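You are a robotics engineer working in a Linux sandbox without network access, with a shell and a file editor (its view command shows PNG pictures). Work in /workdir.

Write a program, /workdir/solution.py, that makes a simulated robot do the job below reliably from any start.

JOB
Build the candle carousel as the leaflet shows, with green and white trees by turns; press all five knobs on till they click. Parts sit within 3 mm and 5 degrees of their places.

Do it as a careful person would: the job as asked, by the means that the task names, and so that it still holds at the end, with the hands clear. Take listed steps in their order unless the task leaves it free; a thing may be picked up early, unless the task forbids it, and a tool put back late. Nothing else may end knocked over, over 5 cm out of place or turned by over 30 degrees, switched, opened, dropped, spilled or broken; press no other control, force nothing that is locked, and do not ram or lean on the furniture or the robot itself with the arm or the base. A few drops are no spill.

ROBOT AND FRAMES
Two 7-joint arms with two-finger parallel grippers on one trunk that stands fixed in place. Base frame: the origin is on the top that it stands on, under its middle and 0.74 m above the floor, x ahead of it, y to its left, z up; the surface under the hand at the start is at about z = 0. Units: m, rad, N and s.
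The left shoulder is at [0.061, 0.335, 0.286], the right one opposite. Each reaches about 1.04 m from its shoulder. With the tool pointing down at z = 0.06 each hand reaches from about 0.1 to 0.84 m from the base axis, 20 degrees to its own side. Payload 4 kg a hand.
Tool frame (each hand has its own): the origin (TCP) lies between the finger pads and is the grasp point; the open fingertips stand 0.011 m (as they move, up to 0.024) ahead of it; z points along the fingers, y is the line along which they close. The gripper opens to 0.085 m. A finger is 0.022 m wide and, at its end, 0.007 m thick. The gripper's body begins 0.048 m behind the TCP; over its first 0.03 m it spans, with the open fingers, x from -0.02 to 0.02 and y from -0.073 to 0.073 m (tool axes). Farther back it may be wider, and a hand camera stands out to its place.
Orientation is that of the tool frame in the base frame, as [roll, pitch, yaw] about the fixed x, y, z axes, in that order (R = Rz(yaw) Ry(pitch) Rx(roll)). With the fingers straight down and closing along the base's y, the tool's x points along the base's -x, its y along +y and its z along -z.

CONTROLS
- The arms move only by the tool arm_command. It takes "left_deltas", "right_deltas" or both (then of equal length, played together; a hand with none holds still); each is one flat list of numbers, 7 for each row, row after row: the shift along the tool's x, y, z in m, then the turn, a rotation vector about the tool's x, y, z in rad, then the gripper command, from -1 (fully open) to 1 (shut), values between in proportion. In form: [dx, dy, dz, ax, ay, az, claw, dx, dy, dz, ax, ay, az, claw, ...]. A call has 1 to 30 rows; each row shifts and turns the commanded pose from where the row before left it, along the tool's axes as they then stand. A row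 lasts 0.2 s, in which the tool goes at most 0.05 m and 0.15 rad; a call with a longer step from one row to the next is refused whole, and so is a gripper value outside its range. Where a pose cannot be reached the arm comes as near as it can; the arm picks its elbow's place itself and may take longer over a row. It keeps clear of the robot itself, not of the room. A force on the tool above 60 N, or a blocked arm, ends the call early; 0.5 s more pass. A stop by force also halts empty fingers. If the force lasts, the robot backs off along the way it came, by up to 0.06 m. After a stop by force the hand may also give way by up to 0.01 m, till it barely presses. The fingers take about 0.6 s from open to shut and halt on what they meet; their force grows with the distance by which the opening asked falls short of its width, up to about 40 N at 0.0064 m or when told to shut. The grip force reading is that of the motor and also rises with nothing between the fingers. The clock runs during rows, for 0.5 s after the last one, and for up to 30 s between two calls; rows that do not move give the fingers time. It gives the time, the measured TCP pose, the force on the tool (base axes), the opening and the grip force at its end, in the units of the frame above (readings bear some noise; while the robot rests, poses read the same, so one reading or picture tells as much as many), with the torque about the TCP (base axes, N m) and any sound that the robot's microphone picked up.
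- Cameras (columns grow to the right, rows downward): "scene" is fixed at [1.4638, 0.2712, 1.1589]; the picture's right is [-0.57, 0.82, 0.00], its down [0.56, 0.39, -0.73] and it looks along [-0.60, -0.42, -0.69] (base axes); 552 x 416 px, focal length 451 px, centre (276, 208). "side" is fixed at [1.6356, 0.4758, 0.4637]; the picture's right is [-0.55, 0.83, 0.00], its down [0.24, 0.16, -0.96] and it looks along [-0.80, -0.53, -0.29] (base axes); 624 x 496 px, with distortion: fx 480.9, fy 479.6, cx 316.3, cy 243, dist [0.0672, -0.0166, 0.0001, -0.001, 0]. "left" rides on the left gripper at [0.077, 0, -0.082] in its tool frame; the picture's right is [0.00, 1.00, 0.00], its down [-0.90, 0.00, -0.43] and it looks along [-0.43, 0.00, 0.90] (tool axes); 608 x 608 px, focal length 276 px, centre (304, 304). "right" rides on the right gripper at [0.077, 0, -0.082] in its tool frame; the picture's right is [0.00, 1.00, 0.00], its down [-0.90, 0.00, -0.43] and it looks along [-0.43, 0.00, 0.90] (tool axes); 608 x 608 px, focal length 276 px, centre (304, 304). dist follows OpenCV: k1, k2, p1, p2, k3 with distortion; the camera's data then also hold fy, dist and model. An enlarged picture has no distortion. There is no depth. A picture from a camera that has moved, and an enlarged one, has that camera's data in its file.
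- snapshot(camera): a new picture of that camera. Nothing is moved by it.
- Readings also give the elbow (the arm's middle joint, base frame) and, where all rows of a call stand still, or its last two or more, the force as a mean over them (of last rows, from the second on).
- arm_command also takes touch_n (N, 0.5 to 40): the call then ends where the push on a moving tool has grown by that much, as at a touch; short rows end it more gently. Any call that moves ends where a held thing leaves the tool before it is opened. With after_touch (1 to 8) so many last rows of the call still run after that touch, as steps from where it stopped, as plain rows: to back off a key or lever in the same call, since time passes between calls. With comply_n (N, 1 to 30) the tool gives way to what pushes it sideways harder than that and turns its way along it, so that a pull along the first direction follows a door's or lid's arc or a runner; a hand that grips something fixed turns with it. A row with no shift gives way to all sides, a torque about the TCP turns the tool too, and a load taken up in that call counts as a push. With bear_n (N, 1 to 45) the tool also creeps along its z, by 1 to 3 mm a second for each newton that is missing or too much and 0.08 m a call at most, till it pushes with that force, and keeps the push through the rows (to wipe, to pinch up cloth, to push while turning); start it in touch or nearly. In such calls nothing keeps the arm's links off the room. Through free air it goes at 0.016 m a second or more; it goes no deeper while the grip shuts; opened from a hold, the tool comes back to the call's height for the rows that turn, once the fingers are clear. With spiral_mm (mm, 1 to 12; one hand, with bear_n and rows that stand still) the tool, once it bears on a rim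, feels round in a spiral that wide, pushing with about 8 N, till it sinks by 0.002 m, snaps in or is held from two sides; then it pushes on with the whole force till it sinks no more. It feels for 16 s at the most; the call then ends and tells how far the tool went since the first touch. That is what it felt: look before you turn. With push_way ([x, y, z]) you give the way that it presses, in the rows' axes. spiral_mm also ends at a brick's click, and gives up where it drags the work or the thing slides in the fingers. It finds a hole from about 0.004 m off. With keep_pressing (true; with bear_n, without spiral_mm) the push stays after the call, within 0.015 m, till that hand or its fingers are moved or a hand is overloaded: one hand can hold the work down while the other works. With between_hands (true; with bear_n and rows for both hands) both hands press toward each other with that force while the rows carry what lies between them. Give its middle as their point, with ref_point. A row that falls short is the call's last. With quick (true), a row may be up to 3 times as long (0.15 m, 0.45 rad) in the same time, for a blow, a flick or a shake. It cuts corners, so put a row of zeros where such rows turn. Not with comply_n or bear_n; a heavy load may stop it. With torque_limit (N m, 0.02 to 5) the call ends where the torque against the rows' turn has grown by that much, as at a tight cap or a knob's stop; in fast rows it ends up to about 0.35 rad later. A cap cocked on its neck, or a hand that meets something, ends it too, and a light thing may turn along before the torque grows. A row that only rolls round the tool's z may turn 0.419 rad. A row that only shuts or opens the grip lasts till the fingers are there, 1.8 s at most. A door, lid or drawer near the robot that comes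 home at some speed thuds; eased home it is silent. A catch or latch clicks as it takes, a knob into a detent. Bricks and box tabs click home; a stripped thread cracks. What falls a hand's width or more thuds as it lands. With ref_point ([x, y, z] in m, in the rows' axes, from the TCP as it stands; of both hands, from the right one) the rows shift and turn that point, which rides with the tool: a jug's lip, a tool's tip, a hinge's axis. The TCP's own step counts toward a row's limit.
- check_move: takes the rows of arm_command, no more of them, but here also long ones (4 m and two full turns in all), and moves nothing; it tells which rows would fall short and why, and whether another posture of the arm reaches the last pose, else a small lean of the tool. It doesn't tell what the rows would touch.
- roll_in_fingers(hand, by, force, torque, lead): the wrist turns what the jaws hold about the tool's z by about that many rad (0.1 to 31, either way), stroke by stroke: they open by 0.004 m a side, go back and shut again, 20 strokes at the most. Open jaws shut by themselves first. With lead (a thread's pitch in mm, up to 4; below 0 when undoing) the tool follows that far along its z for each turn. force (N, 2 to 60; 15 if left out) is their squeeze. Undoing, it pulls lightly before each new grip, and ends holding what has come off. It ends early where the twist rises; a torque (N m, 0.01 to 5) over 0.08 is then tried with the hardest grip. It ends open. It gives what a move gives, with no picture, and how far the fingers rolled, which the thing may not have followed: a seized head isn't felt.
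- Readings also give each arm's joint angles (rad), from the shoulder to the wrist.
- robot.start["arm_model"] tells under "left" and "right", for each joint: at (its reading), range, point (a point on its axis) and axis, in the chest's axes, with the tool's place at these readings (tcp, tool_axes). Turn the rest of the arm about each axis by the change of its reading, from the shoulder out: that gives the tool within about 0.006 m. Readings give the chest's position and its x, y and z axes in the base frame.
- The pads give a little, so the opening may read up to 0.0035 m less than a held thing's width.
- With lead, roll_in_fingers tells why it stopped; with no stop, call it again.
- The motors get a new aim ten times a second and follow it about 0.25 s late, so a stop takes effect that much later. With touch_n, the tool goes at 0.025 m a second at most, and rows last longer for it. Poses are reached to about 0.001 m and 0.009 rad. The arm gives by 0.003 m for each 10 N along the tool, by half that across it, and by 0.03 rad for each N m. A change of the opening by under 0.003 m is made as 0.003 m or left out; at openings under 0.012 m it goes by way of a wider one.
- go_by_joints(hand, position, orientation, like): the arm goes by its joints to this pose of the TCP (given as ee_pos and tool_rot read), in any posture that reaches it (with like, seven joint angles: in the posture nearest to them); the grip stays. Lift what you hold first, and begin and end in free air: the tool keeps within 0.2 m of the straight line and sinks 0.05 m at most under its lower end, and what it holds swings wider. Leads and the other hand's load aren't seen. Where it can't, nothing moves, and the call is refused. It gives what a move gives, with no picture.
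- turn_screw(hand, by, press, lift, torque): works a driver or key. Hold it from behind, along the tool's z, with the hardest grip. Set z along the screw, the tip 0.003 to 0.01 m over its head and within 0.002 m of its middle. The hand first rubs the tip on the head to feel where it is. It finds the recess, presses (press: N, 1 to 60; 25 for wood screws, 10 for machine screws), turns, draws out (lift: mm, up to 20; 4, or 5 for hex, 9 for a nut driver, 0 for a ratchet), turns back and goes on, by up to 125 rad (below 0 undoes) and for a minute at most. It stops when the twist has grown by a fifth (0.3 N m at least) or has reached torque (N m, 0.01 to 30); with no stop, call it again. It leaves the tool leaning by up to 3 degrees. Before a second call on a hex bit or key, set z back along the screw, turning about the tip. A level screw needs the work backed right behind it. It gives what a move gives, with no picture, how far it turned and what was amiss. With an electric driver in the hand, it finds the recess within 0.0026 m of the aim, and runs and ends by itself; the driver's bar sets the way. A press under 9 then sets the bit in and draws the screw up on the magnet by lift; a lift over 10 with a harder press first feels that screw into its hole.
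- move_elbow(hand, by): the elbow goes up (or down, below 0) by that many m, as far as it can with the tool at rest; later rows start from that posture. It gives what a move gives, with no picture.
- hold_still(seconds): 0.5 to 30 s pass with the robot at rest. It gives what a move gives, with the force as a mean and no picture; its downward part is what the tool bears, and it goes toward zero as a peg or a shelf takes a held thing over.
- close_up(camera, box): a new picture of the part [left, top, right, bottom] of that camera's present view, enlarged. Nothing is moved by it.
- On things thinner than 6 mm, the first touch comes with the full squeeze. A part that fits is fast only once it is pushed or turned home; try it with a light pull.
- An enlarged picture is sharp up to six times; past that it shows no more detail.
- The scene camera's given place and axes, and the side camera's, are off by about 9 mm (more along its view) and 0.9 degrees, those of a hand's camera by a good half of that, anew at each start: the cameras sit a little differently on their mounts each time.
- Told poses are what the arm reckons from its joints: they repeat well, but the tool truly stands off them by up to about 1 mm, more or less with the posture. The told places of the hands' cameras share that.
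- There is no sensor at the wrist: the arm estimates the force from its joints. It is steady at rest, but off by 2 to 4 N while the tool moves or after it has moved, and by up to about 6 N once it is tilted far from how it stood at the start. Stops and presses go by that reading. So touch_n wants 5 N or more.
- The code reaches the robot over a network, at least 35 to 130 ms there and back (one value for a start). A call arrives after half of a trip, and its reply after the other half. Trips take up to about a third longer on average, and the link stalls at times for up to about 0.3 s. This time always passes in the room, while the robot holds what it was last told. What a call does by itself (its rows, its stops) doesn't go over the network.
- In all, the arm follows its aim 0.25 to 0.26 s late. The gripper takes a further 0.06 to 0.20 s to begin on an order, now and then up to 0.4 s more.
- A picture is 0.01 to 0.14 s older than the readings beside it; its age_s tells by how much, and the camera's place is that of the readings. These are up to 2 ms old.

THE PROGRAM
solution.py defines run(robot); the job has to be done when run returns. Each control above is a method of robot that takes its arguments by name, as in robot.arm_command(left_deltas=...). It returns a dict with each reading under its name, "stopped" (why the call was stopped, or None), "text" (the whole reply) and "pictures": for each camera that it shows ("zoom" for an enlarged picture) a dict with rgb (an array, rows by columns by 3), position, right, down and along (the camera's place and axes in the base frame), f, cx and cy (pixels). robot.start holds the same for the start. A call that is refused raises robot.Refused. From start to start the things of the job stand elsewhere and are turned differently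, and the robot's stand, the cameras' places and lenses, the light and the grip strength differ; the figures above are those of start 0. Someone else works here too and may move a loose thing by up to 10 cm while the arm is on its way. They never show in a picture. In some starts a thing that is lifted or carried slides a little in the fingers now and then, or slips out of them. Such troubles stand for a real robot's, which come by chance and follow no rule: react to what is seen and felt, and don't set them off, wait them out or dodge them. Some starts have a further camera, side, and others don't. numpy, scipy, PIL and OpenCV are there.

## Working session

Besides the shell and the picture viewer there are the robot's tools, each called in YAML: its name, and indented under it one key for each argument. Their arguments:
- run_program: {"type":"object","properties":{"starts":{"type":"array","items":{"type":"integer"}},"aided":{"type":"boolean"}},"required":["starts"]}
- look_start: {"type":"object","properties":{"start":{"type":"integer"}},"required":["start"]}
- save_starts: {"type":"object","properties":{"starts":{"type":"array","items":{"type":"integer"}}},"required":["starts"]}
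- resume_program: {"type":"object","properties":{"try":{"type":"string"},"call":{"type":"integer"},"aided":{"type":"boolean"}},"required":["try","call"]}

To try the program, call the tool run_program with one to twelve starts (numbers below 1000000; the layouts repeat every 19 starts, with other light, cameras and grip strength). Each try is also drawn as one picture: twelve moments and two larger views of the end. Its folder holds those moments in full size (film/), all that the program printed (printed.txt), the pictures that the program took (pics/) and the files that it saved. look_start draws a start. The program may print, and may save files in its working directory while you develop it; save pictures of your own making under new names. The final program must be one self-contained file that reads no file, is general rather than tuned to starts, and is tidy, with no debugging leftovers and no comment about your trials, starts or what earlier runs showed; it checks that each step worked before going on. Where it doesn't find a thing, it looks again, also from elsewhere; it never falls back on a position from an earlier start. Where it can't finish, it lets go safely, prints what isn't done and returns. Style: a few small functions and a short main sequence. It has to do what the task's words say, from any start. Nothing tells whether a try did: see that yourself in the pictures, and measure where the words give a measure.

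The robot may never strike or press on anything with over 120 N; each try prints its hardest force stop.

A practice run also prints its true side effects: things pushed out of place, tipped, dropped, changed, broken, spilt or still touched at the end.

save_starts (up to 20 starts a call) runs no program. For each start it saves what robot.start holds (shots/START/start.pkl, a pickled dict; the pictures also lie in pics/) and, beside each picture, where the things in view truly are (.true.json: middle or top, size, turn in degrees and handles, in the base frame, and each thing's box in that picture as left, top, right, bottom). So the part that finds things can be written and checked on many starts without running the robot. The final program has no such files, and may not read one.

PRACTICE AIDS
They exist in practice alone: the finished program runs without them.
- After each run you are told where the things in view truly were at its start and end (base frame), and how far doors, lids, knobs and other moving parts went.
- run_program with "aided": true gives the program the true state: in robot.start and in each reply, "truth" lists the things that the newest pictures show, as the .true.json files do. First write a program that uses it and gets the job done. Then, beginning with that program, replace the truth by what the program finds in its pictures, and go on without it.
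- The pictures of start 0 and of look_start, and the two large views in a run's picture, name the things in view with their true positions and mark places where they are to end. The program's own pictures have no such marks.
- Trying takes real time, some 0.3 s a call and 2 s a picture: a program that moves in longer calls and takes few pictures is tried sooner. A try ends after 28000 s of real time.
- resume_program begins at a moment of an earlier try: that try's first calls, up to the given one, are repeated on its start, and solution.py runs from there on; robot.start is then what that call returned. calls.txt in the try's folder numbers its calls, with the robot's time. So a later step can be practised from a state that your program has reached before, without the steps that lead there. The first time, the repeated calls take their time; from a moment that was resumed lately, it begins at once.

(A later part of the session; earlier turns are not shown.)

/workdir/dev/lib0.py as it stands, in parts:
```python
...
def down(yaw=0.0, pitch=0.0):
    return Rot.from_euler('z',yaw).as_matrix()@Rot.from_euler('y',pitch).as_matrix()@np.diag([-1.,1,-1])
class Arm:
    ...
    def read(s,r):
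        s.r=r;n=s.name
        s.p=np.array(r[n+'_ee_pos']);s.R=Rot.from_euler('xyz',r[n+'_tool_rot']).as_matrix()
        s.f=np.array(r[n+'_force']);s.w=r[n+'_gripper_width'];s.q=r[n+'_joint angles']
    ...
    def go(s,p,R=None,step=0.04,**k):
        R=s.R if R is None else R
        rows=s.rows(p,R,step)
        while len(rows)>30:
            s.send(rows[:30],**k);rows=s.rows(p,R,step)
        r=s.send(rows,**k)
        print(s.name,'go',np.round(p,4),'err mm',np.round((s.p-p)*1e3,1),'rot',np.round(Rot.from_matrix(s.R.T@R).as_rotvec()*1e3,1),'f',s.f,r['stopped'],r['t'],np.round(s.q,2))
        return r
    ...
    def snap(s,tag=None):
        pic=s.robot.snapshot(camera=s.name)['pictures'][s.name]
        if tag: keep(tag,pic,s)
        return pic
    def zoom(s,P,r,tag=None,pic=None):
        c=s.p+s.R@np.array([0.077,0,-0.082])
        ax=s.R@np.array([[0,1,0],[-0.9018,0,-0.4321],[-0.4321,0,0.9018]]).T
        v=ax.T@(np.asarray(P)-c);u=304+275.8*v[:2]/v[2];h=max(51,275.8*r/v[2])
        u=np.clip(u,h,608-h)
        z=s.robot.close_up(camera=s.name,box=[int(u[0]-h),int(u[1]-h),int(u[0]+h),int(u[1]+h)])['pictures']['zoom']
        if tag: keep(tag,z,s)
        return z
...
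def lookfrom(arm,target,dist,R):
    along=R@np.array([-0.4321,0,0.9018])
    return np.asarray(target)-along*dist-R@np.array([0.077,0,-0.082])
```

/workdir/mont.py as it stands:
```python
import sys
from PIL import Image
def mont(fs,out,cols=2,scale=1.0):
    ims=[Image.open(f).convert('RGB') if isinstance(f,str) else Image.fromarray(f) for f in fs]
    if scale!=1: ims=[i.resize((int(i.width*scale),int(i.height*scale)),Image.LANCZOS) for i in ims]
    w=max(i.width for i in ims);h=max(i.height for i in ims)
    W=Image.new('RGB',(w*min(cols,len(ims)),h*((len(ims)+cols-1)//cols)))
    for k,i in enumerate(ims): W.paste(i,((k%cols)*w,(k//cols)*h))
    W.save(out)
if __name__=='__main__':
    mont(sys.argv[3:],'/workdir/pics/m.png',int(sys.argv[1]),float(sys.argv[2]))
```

View /workdir/pics/m.png

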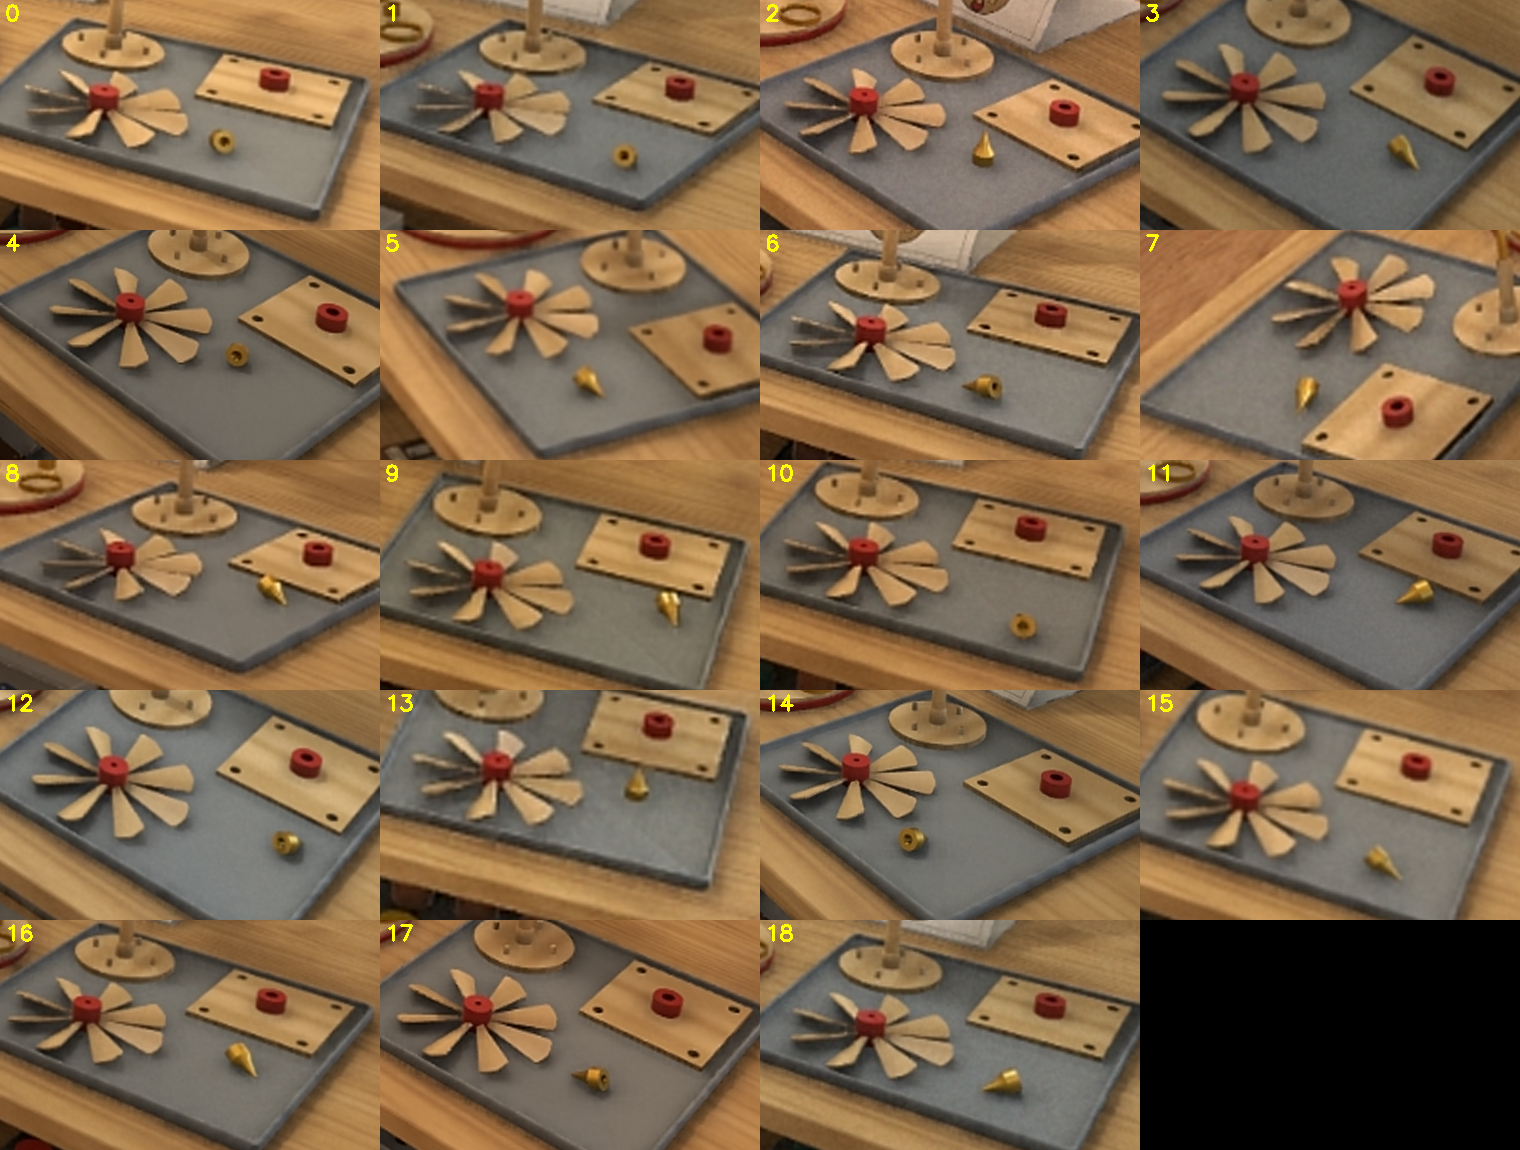

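run_program:
  starts: [1,2,4,9]
  aided: true

```text
start 1: the program ran to its end; ended at 9 s after 10 calls; force stops 0; side effects: none; picture: runs/004_start1/film.png
truly, at the start (base frame, m): carousel base middle [0.557, 0.081, 0.017], turned 95.0 degrees; carousel turntable middle [0.495, 0.273, 0.084], turned 0.0 degrees; wooden tree middle [0.557, -0.305, 0.033], turned 0.0 degrees; carousel pillar middle [0.49, -0.305, 0.063], turned 0.0 degrees; carousel candle middle [0.69, -0.305, 0.015], turned 0.0 degrees; wooden tree middle [0.537, -0.195, 0.033], turned 160.0 degrees; carousel pillar middle [0.49, -0.238, 0.063], turned 0.0 degrees; carousel candle middle [0.69, -0.238, 0.015], turned 0.0 degrees; wooden tree middle [0.557, -0.238, 0.033], turned 0.0 degrees; carousel pillar middle [0.49, -0.172, 0.063], turned 0.0 degrees; carousel candle middle [0.69, -0.172, 0.015], turned 0.0 degrees; wooden tree middle [0.557, -0.105, 0.033], turned 0.0 degrees; carousel pillar middle [0.49, -0.105, 0.063], turned 0.0 degrees; carousel candle middle [0.69, -0.105, 0.015], turned 0.0 degrees; carousel roof middle [0.504, 0.427, 0.016], turned 90.0 degrees; carousel fan middle [0.64, 0.31, 0.018], turned 0.0 degrees
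truly, at the end (base frame, m): carousel base middle [0.557, 0.081, 0.017], turned 95.0 degrees; carousel turntable middle [0.495, 0.273, 0.084], turned 0.0 degrees; wooden tree middle [0.557, -0.305, 0.033], turned 0.0 degrees; carousel pillar middle [0.49, -0.305, 0.063], turned 0.0 degrees; carousel candle middle [0.69, -0.305, 0.015], turned 0.0 degrees; wooden tree middle [0.537, -0.195, 0.033], turned 160.0 degrees; carousel pillar middle [0.49, -0.238, 0.063], turned 0.0 degrees; carousel candle middle [0.69, -0.238, 0.015], turned 0.0 degrees; wooden tree middle [0.557, -0.238, 0.033], turned 0.0 degrees; carousel pillar middle [0.49, -0.172, 0.063], turned 0.0 degrees; carousel candle middle [0.69, -0.172, 0.015], turned 0.0 degrees; wooden tree middle [0.557, -0.105, 0.033], turned 0.0 degrees; carousel pillar middle [0.49, -0.105, 0.063], turned 0.0 degrees; carousel candle middle [0.69, -0.105, 0.015], turned 0.0 degrees; carousel roof middle [0.504, 0.427, 0.016], turned 90.0 degrees; carousel fan middle [0.64, 0.31, 0.018], turned 0.0 degrees
e', [0.557, -0.305, 0.033], [0.024, 0.024, 0.053], 0, 0.0), ('carousel pillar', [0.49, -0.305, 0.063], [0.015, 0.015, 0.111], 0, 0.0), ('carousel candle', [0.69, -0.305, 0.015], [0.038, 0.038, 0.017], 0, 0.0), ('wooden tree', [0.537, -0.195, 0.033], [0.024, 0.024, 0.053], 0, 160.0), ('carousel pillar', [0.49, -0.238, 0.063], [0.015, 0.015, 0.111], 0, 0.0), ('carousel candle', [0.69, -0.238, 0.015], [0.038, 0.038, 0.017], 0, 0.0), ('wooden tree', [0.557, -0.238, 0.033], [0.024, 0.024, 0.053], 0, 0.0), ('carousel pillar', [0.49, -0.172, 0.063], [0.015, 0.015, 0.111], 0, 0.0), ('carousel candle', [0.69, -0.172, 0.015], [0.038, 0.038, 0.017], 0, 0.0), ('wooden tree', [0.557, -0.105, 0.033], [0.024, 0.024, 0.053], 0, 0.0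), ('carousel pillar', [0.49, -0.105, 0.063], [0.015, 0.015, 0.111], 0, 0.0), ('carousel candle', [0.69, -0.105, 0.015], [0.038, 0.038, 0.017], 0, 0.0), ('carousel roof', [0.504, 0.427, 0.016], [0.114, 0.114, 0.02], 0, 90.0), ('carousel fan', [0.64, 0.31, 0.018], [0.147, 0.147, 0.024], 0, 0.0)]
right go [ 0.59  -0.205  0.3  ] err mm [ 0.2  0.3 -0.7] rot [-1.6 -2.  -0.6] f [-0.1  0.5 -0.5] None 7.4 [-0.24  0.83 -1.18  1.05  0.75  1.67  2.44]
right go [ 0.59  -0.205  0.19 ] err mm [0.4 0.1 0.1] rot [-1.6 -0.  -0.6] f [0.3 0.1 0.6] None 8.6 [-0.28  0.93 -1.14  1.29  0.83  1.42  2.34]
TR [('carousel base', [0.557, 0.081, 0.017], [0.204, 0.204, 0.034], 0, 95.0), ('carousel turntable', [0.495, 0.273, 0.084], [0.1, 0.098, 0.156], 0, 0.0), ('wooden tree', [0.557, -0.305, 0.033], [0.024, 0.024, 0.053], 0, 0.0), ('carousel pillar', [0.49, -0.305, 0.063], [0.015, 0.015, 0.111], 0, 0.0), ('carousel candle', [0.69, -0.305, 0.015], [0.038, 0.038, 0.017], 0, 0.0), ('wooden tree', [0.537, -0.195, 0.033], [0.024, 0.024, 0.053], 0, 160.0), ('carousel pillar', [0.49, -0.238, 0.063], [0.015, 0.015, 0.111], 0, 0.0), ('carousel candle', [0.69, -0.238, 0.015], [0.038, 0.038, 0.017], 0, 0.0), ('wooden tree', [0.557, -0.238, 0.033], [0.024, 0.024, 0.053], 0, 0.0), ('carousel pillar', [0.49, -0.172, 0.063], [0.015, 0.015, 0.111], 0, 0.0), ('carousel candle', [0.69, -0.172, 0.015], [0.038, 0.038, 0.017], 0, 0.0), ('wooden tree', [0.557, -0.105, 0.033], [0.024, 0.024, 0.053], 0, 0.0), ('carousel pillar', [0.49, -0.105, 0.063], [0.015, 0.015, 0.111], 0, 0.0), ('carousel candle', [0.69, -0.105, 0.015], [0.038, 0.038, 0.017], 0, 0.0), ('carousel roof', [0.504, 0.427, 0.016], [0.114, 0.114, 0.02], 0, 90.0), ('carousel fan', [0.64, 0.31, 0.018], [0.147, 0.147, 0.024], 0, 0.0)]

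start 2: the program ran to its end; ended at 9 s after 10 calls; force stops 0; side effects: none; picture: runs/004_start2/film.png
truly, at the start (base frame, m): carousel base middle [0.609, 0.055, 0.017], turned 90.0 degrees; carousel turntable middle [0.545, 0.273, 0.084], turned 0.0 degrees; wooden tree middle [0.607, -0.305, 0.033], turned 0.0 degrees; carousel pillar middle [0.54, -0.305, 0.063], turned 0.0 degrees; carousel candle middle [0.74, -0.305, 0.015], turned 0.0 degrees; wooden tree middle [0.607, -0.172, 0.033], turned 0.0 degrees; carousel pillar middle [0.54, -0.238, 0.063], turned 0.0 degrees; carousel candle middle [0.74, -0.238, 0.015], turned 0.0 degrees; wooden tree middle [0.579, -0.25, 0.033], turned -129.0 degrees; carousel pillar middle [0.54, -0.172, 0.063], turned 0.0 degrees; carousel candle middle [0.74, -0.172, 0.015], turned 0.0 degrees; wooden tree middle [0.607, -0.105, 0.033], turned 0.0 degrees; carousel pillar middle [0.54, -0.105, 0.063], turned 0.0 degrees; carousel candle middle [0.74, -0.105, 0.015], turned 0.0 degrees; carousel roof middle [0.554, 0.427, 0.016], turned 90.0 degrees; carousel fan middle [0.69, 0.31, 0.018], turned 0.0 degrees
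truly, at the end (base frame, m): carousel base middle [0.609, 0.055, 0.017], turned 90.0 degrees; carousel turntable middle [0.545, 0.273, 0.084], turned 0.0 degrees; wooden tree middle [0.607, -0.305, 0.033], turned 0.0 degrees; carousel pillar middle [0.54, -0.305, 0.063], turned 0.0 degrees; carousel candle middle [0.74, -0.305, 0.015], turned 0.0 degrees; wooden tree middle [0.607, -0.172, 0.033], turned 0.0 degrees; carousel pillar middle [0.54, -0.238, 0.063], turned 0.0 degrees; carousel candle middle [0.74, -0.238, 0.015], turned 0.0 degrees; wooden tree middle [0.579, -0.25, 0.033], turned -129.0 degrees; carousel pillar middle [0.54, -0.172, 0.063], turned 0.0 degrees; carousel candle middle [0.74, -0.172, 0.015], turned 0.0 degrees; wooden tree middle [0.607, -0.105, 0.033], turned 0.0 degrees; carousel pillar middle [0.54, -0.105, 0.063], turned 0.0 degrees; carousel candle middle [0.74, -0.105, 0.015], turned 0.0 degrees; carousel roof middle [0.554, 0.427, 0.016], turned 90.0 degrees; carousel fan middle [0.69, 0.31, 0.018], turned 0.0 degrees
 [0.607, -0.305, 0.033], [0.024, 0.024, 0.053], 0, 0.0), ('carousel pillar', [0.54, -0.305, 0.063], [0.015, 0.015, 0.111], 0, 0.0), ('carousel candle', [0.74, -0.305, 0.015], [0.038, 0.038, 0.017], 0, 0.0), ('wooden tree', [0.607, -0.172, 0.033], [0.024, 0.024, 0.053], 0, 0.0), ('carousel pillar', [0.54, -0.238, 0.063], [0.015, 0.015, 0.111], 0, 0.0), ('carousel candle', [0.74, -0.238, 0.015], [0.038, 0.038, 0.017], 0, 0.0), ('wooden tree', [0.579, -0.25, 0.033], [0.024, 0.024, 0.053], 0, -129.0), ('carousel pillar', [0.54, -0.172, 0.063], [0.015, 0.015, 0.111], 0, 0.0), ('carousel candle', [0.74, -0.172, 0.015], [0.038, 0.038, 0.017], 0, 0.0), ('wooden tree', [0.607, -0.105, 0.033], [0.024, 0.024, 0.053], 0, 0.0),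 ('carousel pillar', [0.54, -0.105, 0.063], [0.015, 0.015, 0.111], 0, 0.0), ('carousel candle', [0.74, -0.105, 0.015], [0.038, 0.038, 0.017], 0, 0.0), ('carousel roof', [0.554, 0.427, 0.016], [0.114, 0.114, 0.02], 0, 90.0), ('carousel fan', [0.69, 0.31, 0.018], [0.147, 0.147, 0.024], 0, 0.0)]
right go [ 0.64  -0.205  0.3  ] err mm [ 1.   0.4 -0.1] rot [-1.6 -5.   1.6] f [1.1 1.7 0.6] None 7.9 [-0.02  0.81 -0.68  0.78  0.48  1.67  2.7 ]
right go [ 0.64  -0.205  0.19 ] err mm [-0.8 -0.4 -0.2] rot [-0.6  4.  -0.4] f [ 1.2  0.  -1.3] None 9.2 [-0.08  0.86 -0.66  1.08  0.5   1.35  2.63]
TR [('carousel base', [0.609, 0.055, 0.017], [0.204, 0.204, 0.034], 0, 90.0), ('carousel turntable', [0.545, 0.273, 0.084], [0.1, 0.098, 0.156], 0, 0.0), ('wooden tree', [0.607, -0.305, 0.033], [0.024, 0.024, 0.053], 0, 0.0), ('carousel pillar', [0.54, -0.305, 0.063], [0.015, 0.015, 0.111], 0, 0.0), ('carousel candle', [0.74, -0.305, 0.015], [0.038, 0.038, 0.017], 0, 0.0), ('wooden tree', [0.607, -0.172, 0.033], [0.024, 0.024, 0.053], 0, 0.0), ('carousel pillar', [0.54, -0.238, 0.063], [0.015, 0.015, 0.111], 0, 0.0), ('carousel candle', [0.74, -0.238, 0.015], [0.038, 0.038, 0.017], 0, 0.0), ('wooden tree', [0.579, -0.25, 0.033], [0.024, 0.024, 0.053], 0, -129.0), ('carousel pillar', [0.54, -0.172, 0.063], [0.015, 0.015, 0.111], 0, 0.0), ('carousel candle', [0.74, -0.172, 0.015], [0.038, 0.038, 0.017], 0, 0.0), ('wooden tree', [0.607, -0.105, 0.033], [0.024, 0.024, 0.053], 0, 0.0), ('carousel pillar', [0.54, -0.105, 0.063], [0.015, 0.015, 0.111], 0, 0.0), ('carousel candle', [0.74, -0.105, 0.015], [0.038, 0.038, 0.017], 0, 0.0), ('carousel roof', [0.554, 0.427, 0.016], [0.114, 0.114, 0.02], 0, 90.0), ('carousel fan', [0.69, 0.31, 0.018], [0.147, 0.147, 0.024], 0, 0.0)]

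start 4: the program ran to its end; ended at 9 s after 10 calls; force stops 0; side effects: none; picture: runs/004_start4/film.png
truly, at the start (base frame, m): carousel base middle [0.625, 0.004, 0.017], turned 95.0 degrees; carousel turntable middle [0.545, 0.223, 0.084], turned 0.0 degrees; wooden tree middle [0.607, -0.364, 0.033], turned 2.0 degrees; carousel pillar middle [0.54, -0.367, 0.063], turned 2.0 degrees; carousel candle middle [0.74, -0.358, 0.015], turned 2.0 degrees; wooden tree middle [0.568, -0.236, 0.033], turned 2.0 degrees; carousel pillar middle [0.537, -0.3, 0.063], turned 2.0 degrees; carousel candle middle [0.737, -0.292, 0.015], turned 2.0 degrees; wooden tree middle [0.604, -0.298, 0.033], turned 2.0 degrees; carousel pillar middle [0.535, -0.234, 0.063], turned 2.0 degrees; carousel candle middle [0.734, -0.225, 0.015], turned 2.0 degrees; wooden tree middle [0.624, -0.197, 0.033], turned -15.0 degrees; carousel pillar middle [0.532, -0.167, 0.063], turned 2.0 degrees; carousel candle middle [0.732, -0.159, 0.015], turned 2.0 degrees; carousel roof middle [0.554, 0.377, 0.016], turned 90.0 degrees; carousel fan middle [0.69, 0.26, 0.018], turned 0.0 degrees
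truly, at the end (base frame, m): carousel base middle [0.625, 0.004, 0.017], turned 95.0 degrees; carousel turntable middle [0.545, 0.223, 0.084], turned 0.0 degrees; wooden tree middle [0.607, -0.364, 0.033], turned 2.0 degrees; carousel pillar middle [0.54, -0.367, 0.063], turned 2.0 degrees; carousel candle middle [0.74, -0.358, 0.015], turned 2.0 degrees; wooden tree middle [0.568, -0.236, 0.033], turned 2.0 degrees; carousel pillar middle [0.537, -0.3, 0.063], turned 2.0 degrees; carousel candle middle [0.737, -0.292, 0.015], turned 2.0 degrees; wooden tree middle [0.604, -0.298, 0.033], turned 2.0 degrees; carousel pillar middle [0.535, -0.234, 0.063], turned 2.0 degrees; carousel candle middle [0.734, -0.225, 0.015], turned 2.0 degrees; wooden tree middle [0.624, -0.197, 0.033], turned -15.0 degrees; carousel pillar middle [0.532, -0.167, 0.063], turned 2.0 degrees; carousel candle middle [0.732, -0.159, 0.015], turned 2.0 degrees; carousel roof middle [0.554, 0.377, 0.016], turned 90.0 degrees; carousel fan middle [0.69, 0.26, 0.018], turned 0.0 degrees
.364, 0.033], [0.024, 0.024, 0.053], 0, 2.0), ('carousel pillar', [0.54, -0.367, 0.063], [0.015, 0.015, 0.111], 0, 2.0), ('carousel candle', [0.74, -0.358, 0.015], [0.038, 0.038, 0.017], 0, 2.0), ('wooden tree', [0.568, -0.236, 0.033], [0.024, 0.024, 0.053], 0, 2.0), ('carousel pillar', [0.537, -0.3, 0.063], [0.015, 0.015, 0.111], 0, 2.0), ('carousel candle', [0.737, -0.292, 0.015], [0.038, 0.038, 0.017], 0, 2.0), ('wooden tree', [0.604, -0.298, 0.033], [0.024, 0.024, 0.053], 0, 2.0), ('carousel pillar', [0.535, -0.234, 0.063], [0.015, 0.015, 0.111], 0, 2.0), ('carousel candle', [0.734, -0.225, 0.015], [0.038, 0.038, 0.017], 0, 2.0), ('wooden tree', [0.624, -0.197, 0.033], [0.024, 0.024, 0.053], 0, -15.0), ('carousel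 pillar', [0.532, -0.167, 0.063], [0.015, 0.015, 0.111], 0, 2.0), ('carousel candle', [0.732, -0.159, 0.015], [0.038, 0.038, 0.017], 0, 2.0), ('carousel roof', [0.554, 0.377, 0.016], [0.114, 0.114, 0.02], 0, 90.0), ('carousel fan', [0.69, 0.26, 0.018], [0.147, 0.147, 0.024], 0, 0.0)]
right go [ 0.636 -0.267  0.3  ] err mm [ 0.4  0.7 -1.5] rot [ 0.6 -7.   1.6] f [ 0.7  0.8 -0.5] None 8.0 [-0.28  0.94 -1.26  0.86  0.89  1.78  2.59]
right go [ 0.636 -0.267  0.19 ] err mm [ 0.  -0.8 -0.3] rot [ 0.4 -2.  -0.4] f [ 0.9  0.1 -0.2] None 9.2 [-0.36  1.03 -1.24  1.13  0.95  1.53  2.47]
TR [('carousel base', [0.625, 0.004, 0.017], [0.204, 0.204, 0.034], 0, 95.0), ('carousel turntable', [0.545, 0.223, 0.084], [0.1, 0.098, 0.156], 0, 0.0), ('wooden tree', [0.607, -0.364, 0.033], [0.024, 0.024, 0.053], 0, 2.0), ('carousel pillar', [0.54, -0.367, 0.063], [0.015, 0.015, 0.111], 0, 2.0), ('carousel candle', [0.74, -0.358, 0.015], [0.038, 0.038, 0.017], 0, 2.0), ('wooden tree', [0.568, -0.236, 0.033], [0.024, 0.024, 0.053], 0, 2.0), ('carousel pillar', [0.537, -0.3, 0.063], [0.015, 0.015, 0.111], 0, 2.0), ('carousel candle', [0.737, -0.292, 0.015], [0.038, 0.038, 0.017], 0, 2.0), ('wooden tree', [0.604, -0.298, 0.033], [0.024, 0.024, 0.053], 0, 2.0), ('carousel pillar', [0.535, -0.234, 0.063], [0.015, 0.015, 0.111], 0, 2.0), ('carousel candle', [0.734, -0.225, 0.015], [0.038, 0.038, 0.017], 0, 2.0), ('wooden tree', [0.624, -0.197, 0.033], [0.024, 0.024, 0.053], 0, -15.0), ('carousel pillar', [0.532, -0.167, 0.063], [0.015, 0.015, 0.111], 0, 2.0), ('carousel candle', [0.732, -0.159, 0.015], [0.038, 0.038, 0.017], 0, 2.0), ('carousel roof', [0.554, 0.377, 0.016], [0.114, 0.114, 0.02], 0, 90.0), ('carousel fan', [0.69, 0.26, 0.018], [0.147, 0.147, 0.024], 0, 0.0)]

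start 9: the program ran to its end; ended at 12 s after 10 calls; force stops 0; side effects: none; picture: runs/004_start9/film.png
truly, at the start (base frame, m): carousel base middle [0.59, 0.013, 0.017], turned 96.0 degrees; carousel turntable middle [0.545, 0.223, 0.084], turned 0.0 degrees; wooden tree middle [0.607, -0.355, 0.033], turned 0.0 degrees; carousel pillar middle [0.54, -0.355, 0.063], turned 0.0 degrees; carousel candle middle [0.74, -0.355, 0.015], turned 0.0 degrees; wooden tree middle [0.596, -0.234, 0.033], turned -38.0 degrees; carousel pillar middle [0.54, -0.288, 0.063], turned 0.0 degrees; carousel candle middle [0.74, -0.288, 0.015], turned 0.0 degrees; wooden tree middle [0.607, -0.288, 0.033], turned 0.0 degrees; carousel pillar middle [0.54, -0.222, 0.063], turned 0.0 degrees; carousel candle middle [0.74, -0.222, 0.015], turned 0.0 degrees; wooden tree middle [0.607, -0.155, 0.033], turned 0.0 degrees; carousel pillar middle [0.54, -0.155, 0.063], turned 0.0 degrees; carousel candle middle [0.74, -0.155, 0.015], turned 0.0 degrees; carousel roof middle [0.554, 0.377, 0.016], turned 90.0 degrees; carousel fan middle [0.69, 0.26, 0.018], turned 0.0 degrees
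truly, at the end (base frame, m): carousel base middle [0.59, 0.013, 0.017], turned 96.0 degrees; carousel turntable middle [0.545, 0.223, 0.084], turned 0.0 degrees; wooden tree middle [0.607, -0.355, 0.033], turned 0.0 degrees; carousel pillar middle [0.54, -0.355, 0.063], turned 0.0 degrees; carousel candle middle [0.74, -0.355, 0.015], turned 0.0 degrees; wooden tree middle [0.596, -0.234, 0.033], turned -38.0 degrees; carousel pillar middle [0.54, -0.288, 0.063], turned 0.0 degrees; carousel candle middle [0.74, -0.288, 0.015], turned 0.0 degrees; wooden tree middle [0.607, -0.288, 0.033], turned 0.0 degrees; carousel pillar middle [0.54, -0.222, 0.063], turned 0.0 degrees; carousel candle middle [0.74, -0.222, 0.015], turned 0.0 degrees; wooden tree middle [0.607, -0.155, 0.033], turned 0.0 degrees; carousel pillar middle [0.54, -0.155, 0.063], turned 0.0 degrees; carousel candle middle [0.74, -0.155, 0.015], turned 0.0 degrees; carousel roof middle [0.554, 0.377, 0.016], turned 90.0 degrees; carousel fan middle [0.69, 0.26, 0.018], turned 0.0 degrees
607, -0.355, 0.033], [0.024, 0.024, 0.053], 0, 0.0), ('carousel pillar', [0.54, -0.355, 0.063], [0.015, 0.015, 0.111], 0, 0.0), ('carousel candle', [0.74, -0.355, 0.015], [0.038, 0.038, 0.017], 0, 0.0), ('wooden tree', [0.596, -0.234, 0.033], [0.024, 0.024, 0.053], 0, -38.0), ('carousel pillar', [0.54, -0.288, 0.063], [0.015, 0.015, 0.111], 0, 0.0), ('carousel candle', [0.74, -0.288, 0.015], [0.038, 0.038, 0.017], 0, 0.0), ('wooden tree', [0.607, -0.288, 0.033], [0.024, 0.024, 0.053], 0, 0.0), ('carousel pillar', [0.54, -0.222, 0.063], [0.015, 0.015, 0.111], 0, 0.0), ('carousel candle', [0.74, -0.222, 0.015], [0.038, 0.038, 0.017], 0, 0.0), ('wooden tree', [0.607, -0.155, 0.033], [0.024, 0.024, 0.053], 0, 0.0), ('carousel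 pillar', [0.54, -0.155, 0.063], [0.015, 0.015, 0.111], 0, 0.0), ('carousel candle', [0.74, -0.155, 0.015], [0.038, 0.038, 0.017], 0, 0.0), ('carousel roof', [0.554, 0.377, 0.016], [0.114, 0.114, 0.02], 0, 90.0), ('carousel fan', [0.69, 0.26, 0.018], [0.147, 0.147, 0.024], 0, 0.0)]
right go [ 0.64  -0.255  0.3  ] err mm [-0.5  0.3  0.1] rot [-1.6 -2.  -2.6] f [ 1.2 -1.1 -0.8] None 10.2 [ 2.83 -0.93  1.85  0.89  0.91  1.78  2.58]
right go [ 0.64  -0.255  0.19 ] err mm [-0.1 -0.1  0.1] rot [-0.6 -1.   4.6] f [ 1.   0.6 -0.8] None 11.4 [ 2.75 -1.03  1.88  1.16  0.96  1.53  2.47]
TR [('carousel base', [0.59, 0.013, 0.017], [0.204, 0.204, 0.034], 0, 96.0), ('carousel turntable', [0.545, 0.223, 0.084], [0.1, 0.098, 0.156], 0, 0.0), ('wooden tree', [0.607, -0.355, 0.033], [0.024, 0.024, 0.053], 0, 0.0), ('carousel pillar', [0.54, -0.355, 0.063], [0.015, 0.015, 0.111], 0, 0.0), ('carousel candle', [0.74, -0.355, 0.015], [0.038, 0.038, 0.017], 0, 0.0), ('wooden tree', [0.596, -0.234, 0.033], [0.024, 0.024, 0.053], 0, -38.0), ('carousel pillar', [0.54, -0.288, 0.063], [0.015, 0.015, 0.111], 0, 0.0), ('carousel candle', [0.74, -0.288, 0.015], [0.038, 0.038, 0.017], 0, 0.0), ('wooden tree', [0.607, -0.288, 0.033], [0.024, 0.024, 0.053], 0, 0.0), ('carousel pillar', [0.54, -0.222, 0.063], [0.015, 0.015, 0.111], 0, 0.0), ('carousel candle', [0.74, -0.222, 0.015], [0.038, 0.038, 0.017], 0, 0.0), ('wooden tree', [0.607, -0.155, 0.033], [0.024, 0.024, 0.053], 0, 0.0), ('carousel pillar', [0.54, -0.155, 0.063], [0.015, 0.015, 0.111], 0, 0.0), ('carousel candle', [0.74, -0.155, 0.015], [0.038, 0.038, 0.017], 0, 0.0), ('carousel roof', [0.554, 0.377, 0.016], [0.114, 0.114, 0.02], 0, 90.0), ('carousel fan', [0.69, 0.26, 0.018], [0.147, 0.147, 0.024], 0, 0.0)]
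```

```bash
cd /workdir/runs; python3 ../mont.py 4 0.8 004_start{1,2,4,9}/l0.png 004_start{1,2,4,9}/r0.png; cd ..; python3 - <<'E'
import pickle,numpy as np
for i in range(19):
    s=pickle.load(open(f'shots/{i}/start.pkl','rb'))
    print(i,np.round(s['left_joint angles'],2),np.round(s['right_joint angles'],2))
E
```

```text
0 [ 0.23  0.42 -0.47  1.48  0.19  1.29  2.43] [-0.83  0.65 -1.55  1.6   0.65  1.53  2.4 ]
1 [-0.16  0.36 -0.8   1.64  0.27  1.25  2.45] [-0.72  0.6  -1.43  1.51  0.59  1.54  2.44]
2 [-0.06  0.38 -0.76  1.5   0.27  1.36  2.42] [-0.25  0.29 -0.84  1.55  0.22  1.4   2.54]
3 [-0.01  0.27 -0.56  1.48  0.14  1.44  2.58] [-0.19  0.32 -0.79  1.61  0.24  1.31  2.5 ]
4 [ 0.19  0.35 -0.46  1.39  0.16  1.44  2.49] [-0.72  0.73 -1.48  1.67  0.74  1.43  2.29]
5 [ 0.3   0.62 -0.4   1.08  0.23  1.48  2.49] [-0.77  0.64 -1.5   1.58  0.65  1.52  2.4 ]
6 [-0.1   0.57 -0.73  1.44  0.39  1.28  2.48] [ 0.58  0.51  1.08  1.51 -0.45  1.39 -2.62]
7 [-0.08  0.3  -0.65  1.58  0.18  1.33  2.54] [-0.79  0.77 -1.53  1.74  0.78  1.42  2.27]
8 [ 0.42  0.21 -0.3   1.56  0.06  1.39  2.4 ] [-0.69  0.56 -1.38  1.47  0.56  1.55  2.47]
9 [ 0.33  0.47 -0.38  1.5   0.18  1.21  2.4 ] [ 2.04 -0.56  1.25  1.81  0.53  1.53  2.28]
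10 [ 0.1   0.32 -0.52  1.41  0.16  1.45  2.52] [-0.7   0.67 -1.45  1.58  0.66  1.48  2.35]
11 [ 0.21  0.61 -0.48  1.19  0.27  1.4   2.48] [-0.61  0.58 -1.31  1.48  0.56  1.5   2.44]
12 [ 0.29  0.2  -0.45  1.54  0.09  1.42  2.4 ] [ 2.12 -0.56  1.3   1.79  0.54  1.52  2.25]
13 [ 0.38  0.64 -0.34  0.92  0.2   1.61  2.49] [ 2.09 -0.57  1.29  1.82  0.55  1.5   2.25]
14 [ 0.13  0.39 -0.57  1.43  0.21  1.39  2.44] [ 2.14 -0.52  1.32  1.71  0.51  1.57  2.29]
15 [ 0.67  0.35 -0.14  1.56  0.05  1.24  2.33] [ 0.26  0.59  0.89  1.46 -0.46  1.31 -2.48]
16 [-0.07  0.24 -0.56  1.62  0.13  1.31  2.63] [-0.02  0.38 -0.66  1.62  0.24  1.23  2.45]
17 [ 0.18  0.39 -0.49  1.49  0.19  1.31  2.45] [-0.55  0.58 -1.22  1.51  0.54  1.44  2.44]
18 [ 0.24  0.38 -0.43  1.43  0.16  1.36  2.47] [-0.55  0.46 -0.97  1.68  0.4   1.22  2.63]
```

View /workdir/pics/m.png

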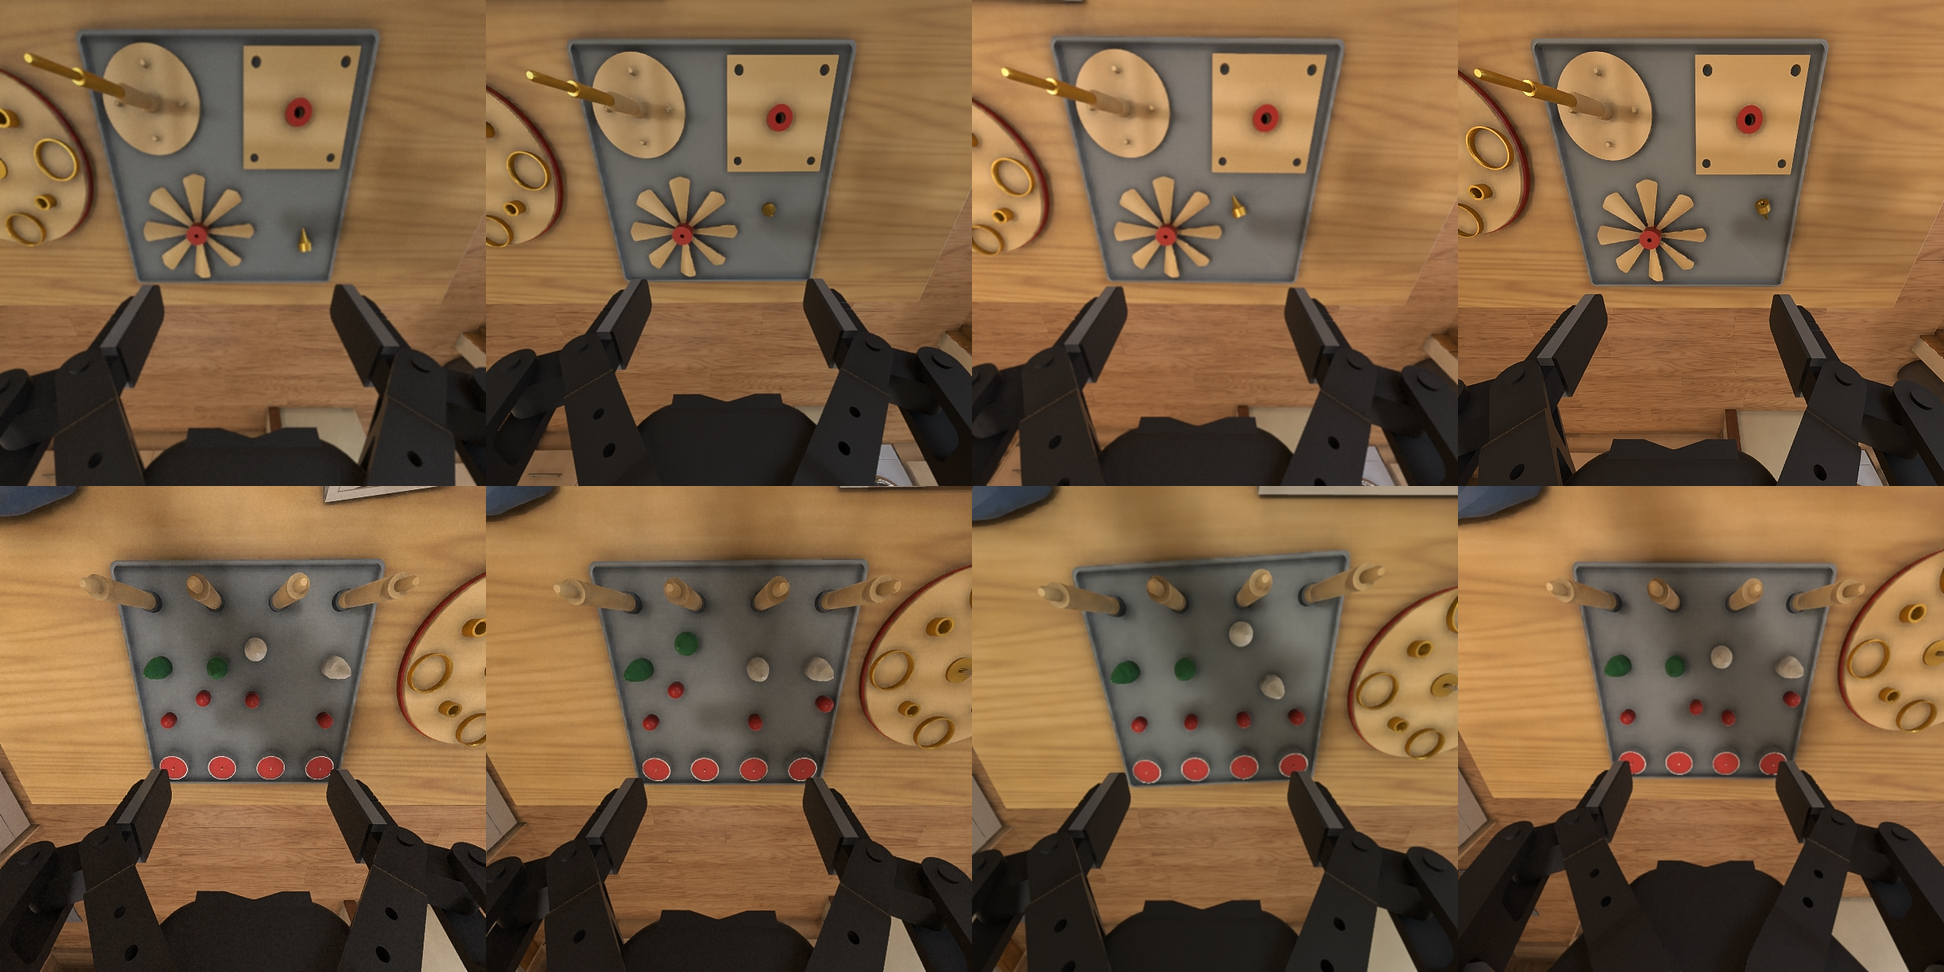

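```bash
cd /workdir; cat >> dev/lib0.py <<'E'
import builtins
_log=open('log.txt','w')
def print(*a): builtins.print(*a,file=_log,flush=True)
E
cat > dev/e3.py <<'E'
def run(robot):
    L,R=Arm(robot,'left'),Arm(robot,'right')
    L.go([0.5,0.4,0.32],down(0.5))
    R.go([0.58,-0.2,0.3],down(0))
    R.go([0.58,-0.1,0.25],down(-np.pi/2))
    R.go([0.58,-0.03,0.2],down(-np.pi+0.001))
    def still(p,M):
        for i in range(2):
            R.read(robot.hold_still(seconds=0.5));print('   still',np.round((R.p-p)*1e3,1),np.round(Rot.from_matrix(R.R.T@M).as_rotvec()*1e3,1),R.f)
    M=down(np.pi)
    for p in ([0.58,-0.1,0.2],[0.58,-0.101,0.2],[0.58,-0.1012,0.2],[0.5805,-0.1012,0.2],[0.5805,-0.1012,0.19],[0.5805,-0.03,0.12],[0.5805,-0.03,0.12],[0.5805,-0.03,0.12]):
        R.go(p,M);still(p,M)
    B=np.array([0.624,-0.03,0.02]);k=0
    for yaw,pitch,d in [(-180,0,.2),(-180,0,.25),(-180,15,.2),(-180,25,.25),(-225,0,.2),(-270,0,.22),(-135,0,.2),(-90,0,.22),(-45,0,0.22),(0,0,.22),(0,20,.22),(0,-15,.22),(-45,-20,0.22)]:
        M=down(np.radians(yaw),np.radians(pitch));p=lookfrom(R,B,d,M)
        R.go([R.p[0],R.p[1],0.2]);
        if abs(Rot.from_matrix(R.R.T@M).magnitude())>2: R.go([0.6,-0.05,0.2],down(np.radians(yaw-60)))
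        R.go([p[0],p[1],0.2],M);R.go(p,M);R.read(robot.hold_still(seconds=0.5))
        R.snap('c%02d'%k);R.zoom(B,0.115,'z%02d'%k);k+=1
E
cat dev/lib0.py dev/e3.py > solution.py
```

```text
(no output)
```

run_program:
  starts: [0]

```text
start 0: the program ran to its end; ended at 109 s after 107 calls; force stops 0; side effects: none; picture: runs/005_start0/film.png
truly, at the start (base frame, m): carousel base middle [0.624, -0.03, 0.017], turned 93.0 degrees; carousel turntable middle [0.545, 0.173, 0.084], turned 0.0 degrees; wooden tree middle [0.607, -0.405, 0.033], turned 0.0 degrees; carousel pillar middle [0.54, -0.405, 0.063], turned 0.0 degrees; carousel candle middle [0.74, -0.405, 0.015], turned 0.0 degrees; wooden tree middle [0.577, -0.275, 0.033], turned -51.0 degrees; carousel pillar middle [0.54, -0.338, 0.063], turned 0.0 degrees; carousel candle middle [0.74, -0.338, 0.015], turned 0.0 degrees; wooden tree middle [0.595, -0.341, 0.033], turned 171.0 degrees; carousel pillar middle [0.54, -0.272, 0.063], turned 0.0 degrees; carousel candle middle [0.74, -0.272, 0.015], turned 0.0 degrees; wooden tree middle [0.636, -0.246, 0.033], turned -103.0 degrees; carousel pillar middle [0.54, -0.205, 0.063], turned 0.0 degrees; carousel candle middle [0.74, -0.205, 0.015], turned 0.0 degrees; carousel roof middle [0.554, 0.327, 0.016], turned 90.0 degrees; carousel fan middle [0.69, 0.21, 0.018], turned 0.0 degrees
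truly, at the end (base frame, m): carousel base middle [0.624, -0.03, 0.017], turned 93.0 degrees; carousel turntable middle [0.545, 0.173, 0.084], turned 0.0 degrees; wooden tree middle [0.607, -0.405, 0.033], turned 0.0 degrees; carousel pillar middle [0.54, -0.405, 0.063], turned 0.0 degrees; carousel candle middle [0.74, -0.405, 0.015], turned 0.0 degrees; wooden tree middle [0.577, -0.275, 0.033], turned -51.0 degrees; carousel pillar middle [0.54, -0.338, 0.063], turned 0.0 degrees; carousel candle middle [0.74, -0.338, 0.015], turned 0.0 degrees; wooden tree middle [0.595, -0.341, 0.033], turned 171.0 degrees; carousel pillar middle [0.54, -0.272, 0.063], turned 0.0 degrees; carousel candle middle [0.74, -0.272, 0.015], turned 0.0 degrees; wooden tree middle [0.636, -0.246, 0.033], turned -103.0 degrees; carousel pillar middle [0.54, -0.205, 0.063], turned 0.0 degrees; carousel candle middle [0.74, -0.205, 0.015], turned 0.0 degrees; carousel roof middle [0.554, 0.327, 0.016], turned 90.0 degrees; carousel fan middle [0.69, 0.21, 0.018], turned 0.0 degrees
```

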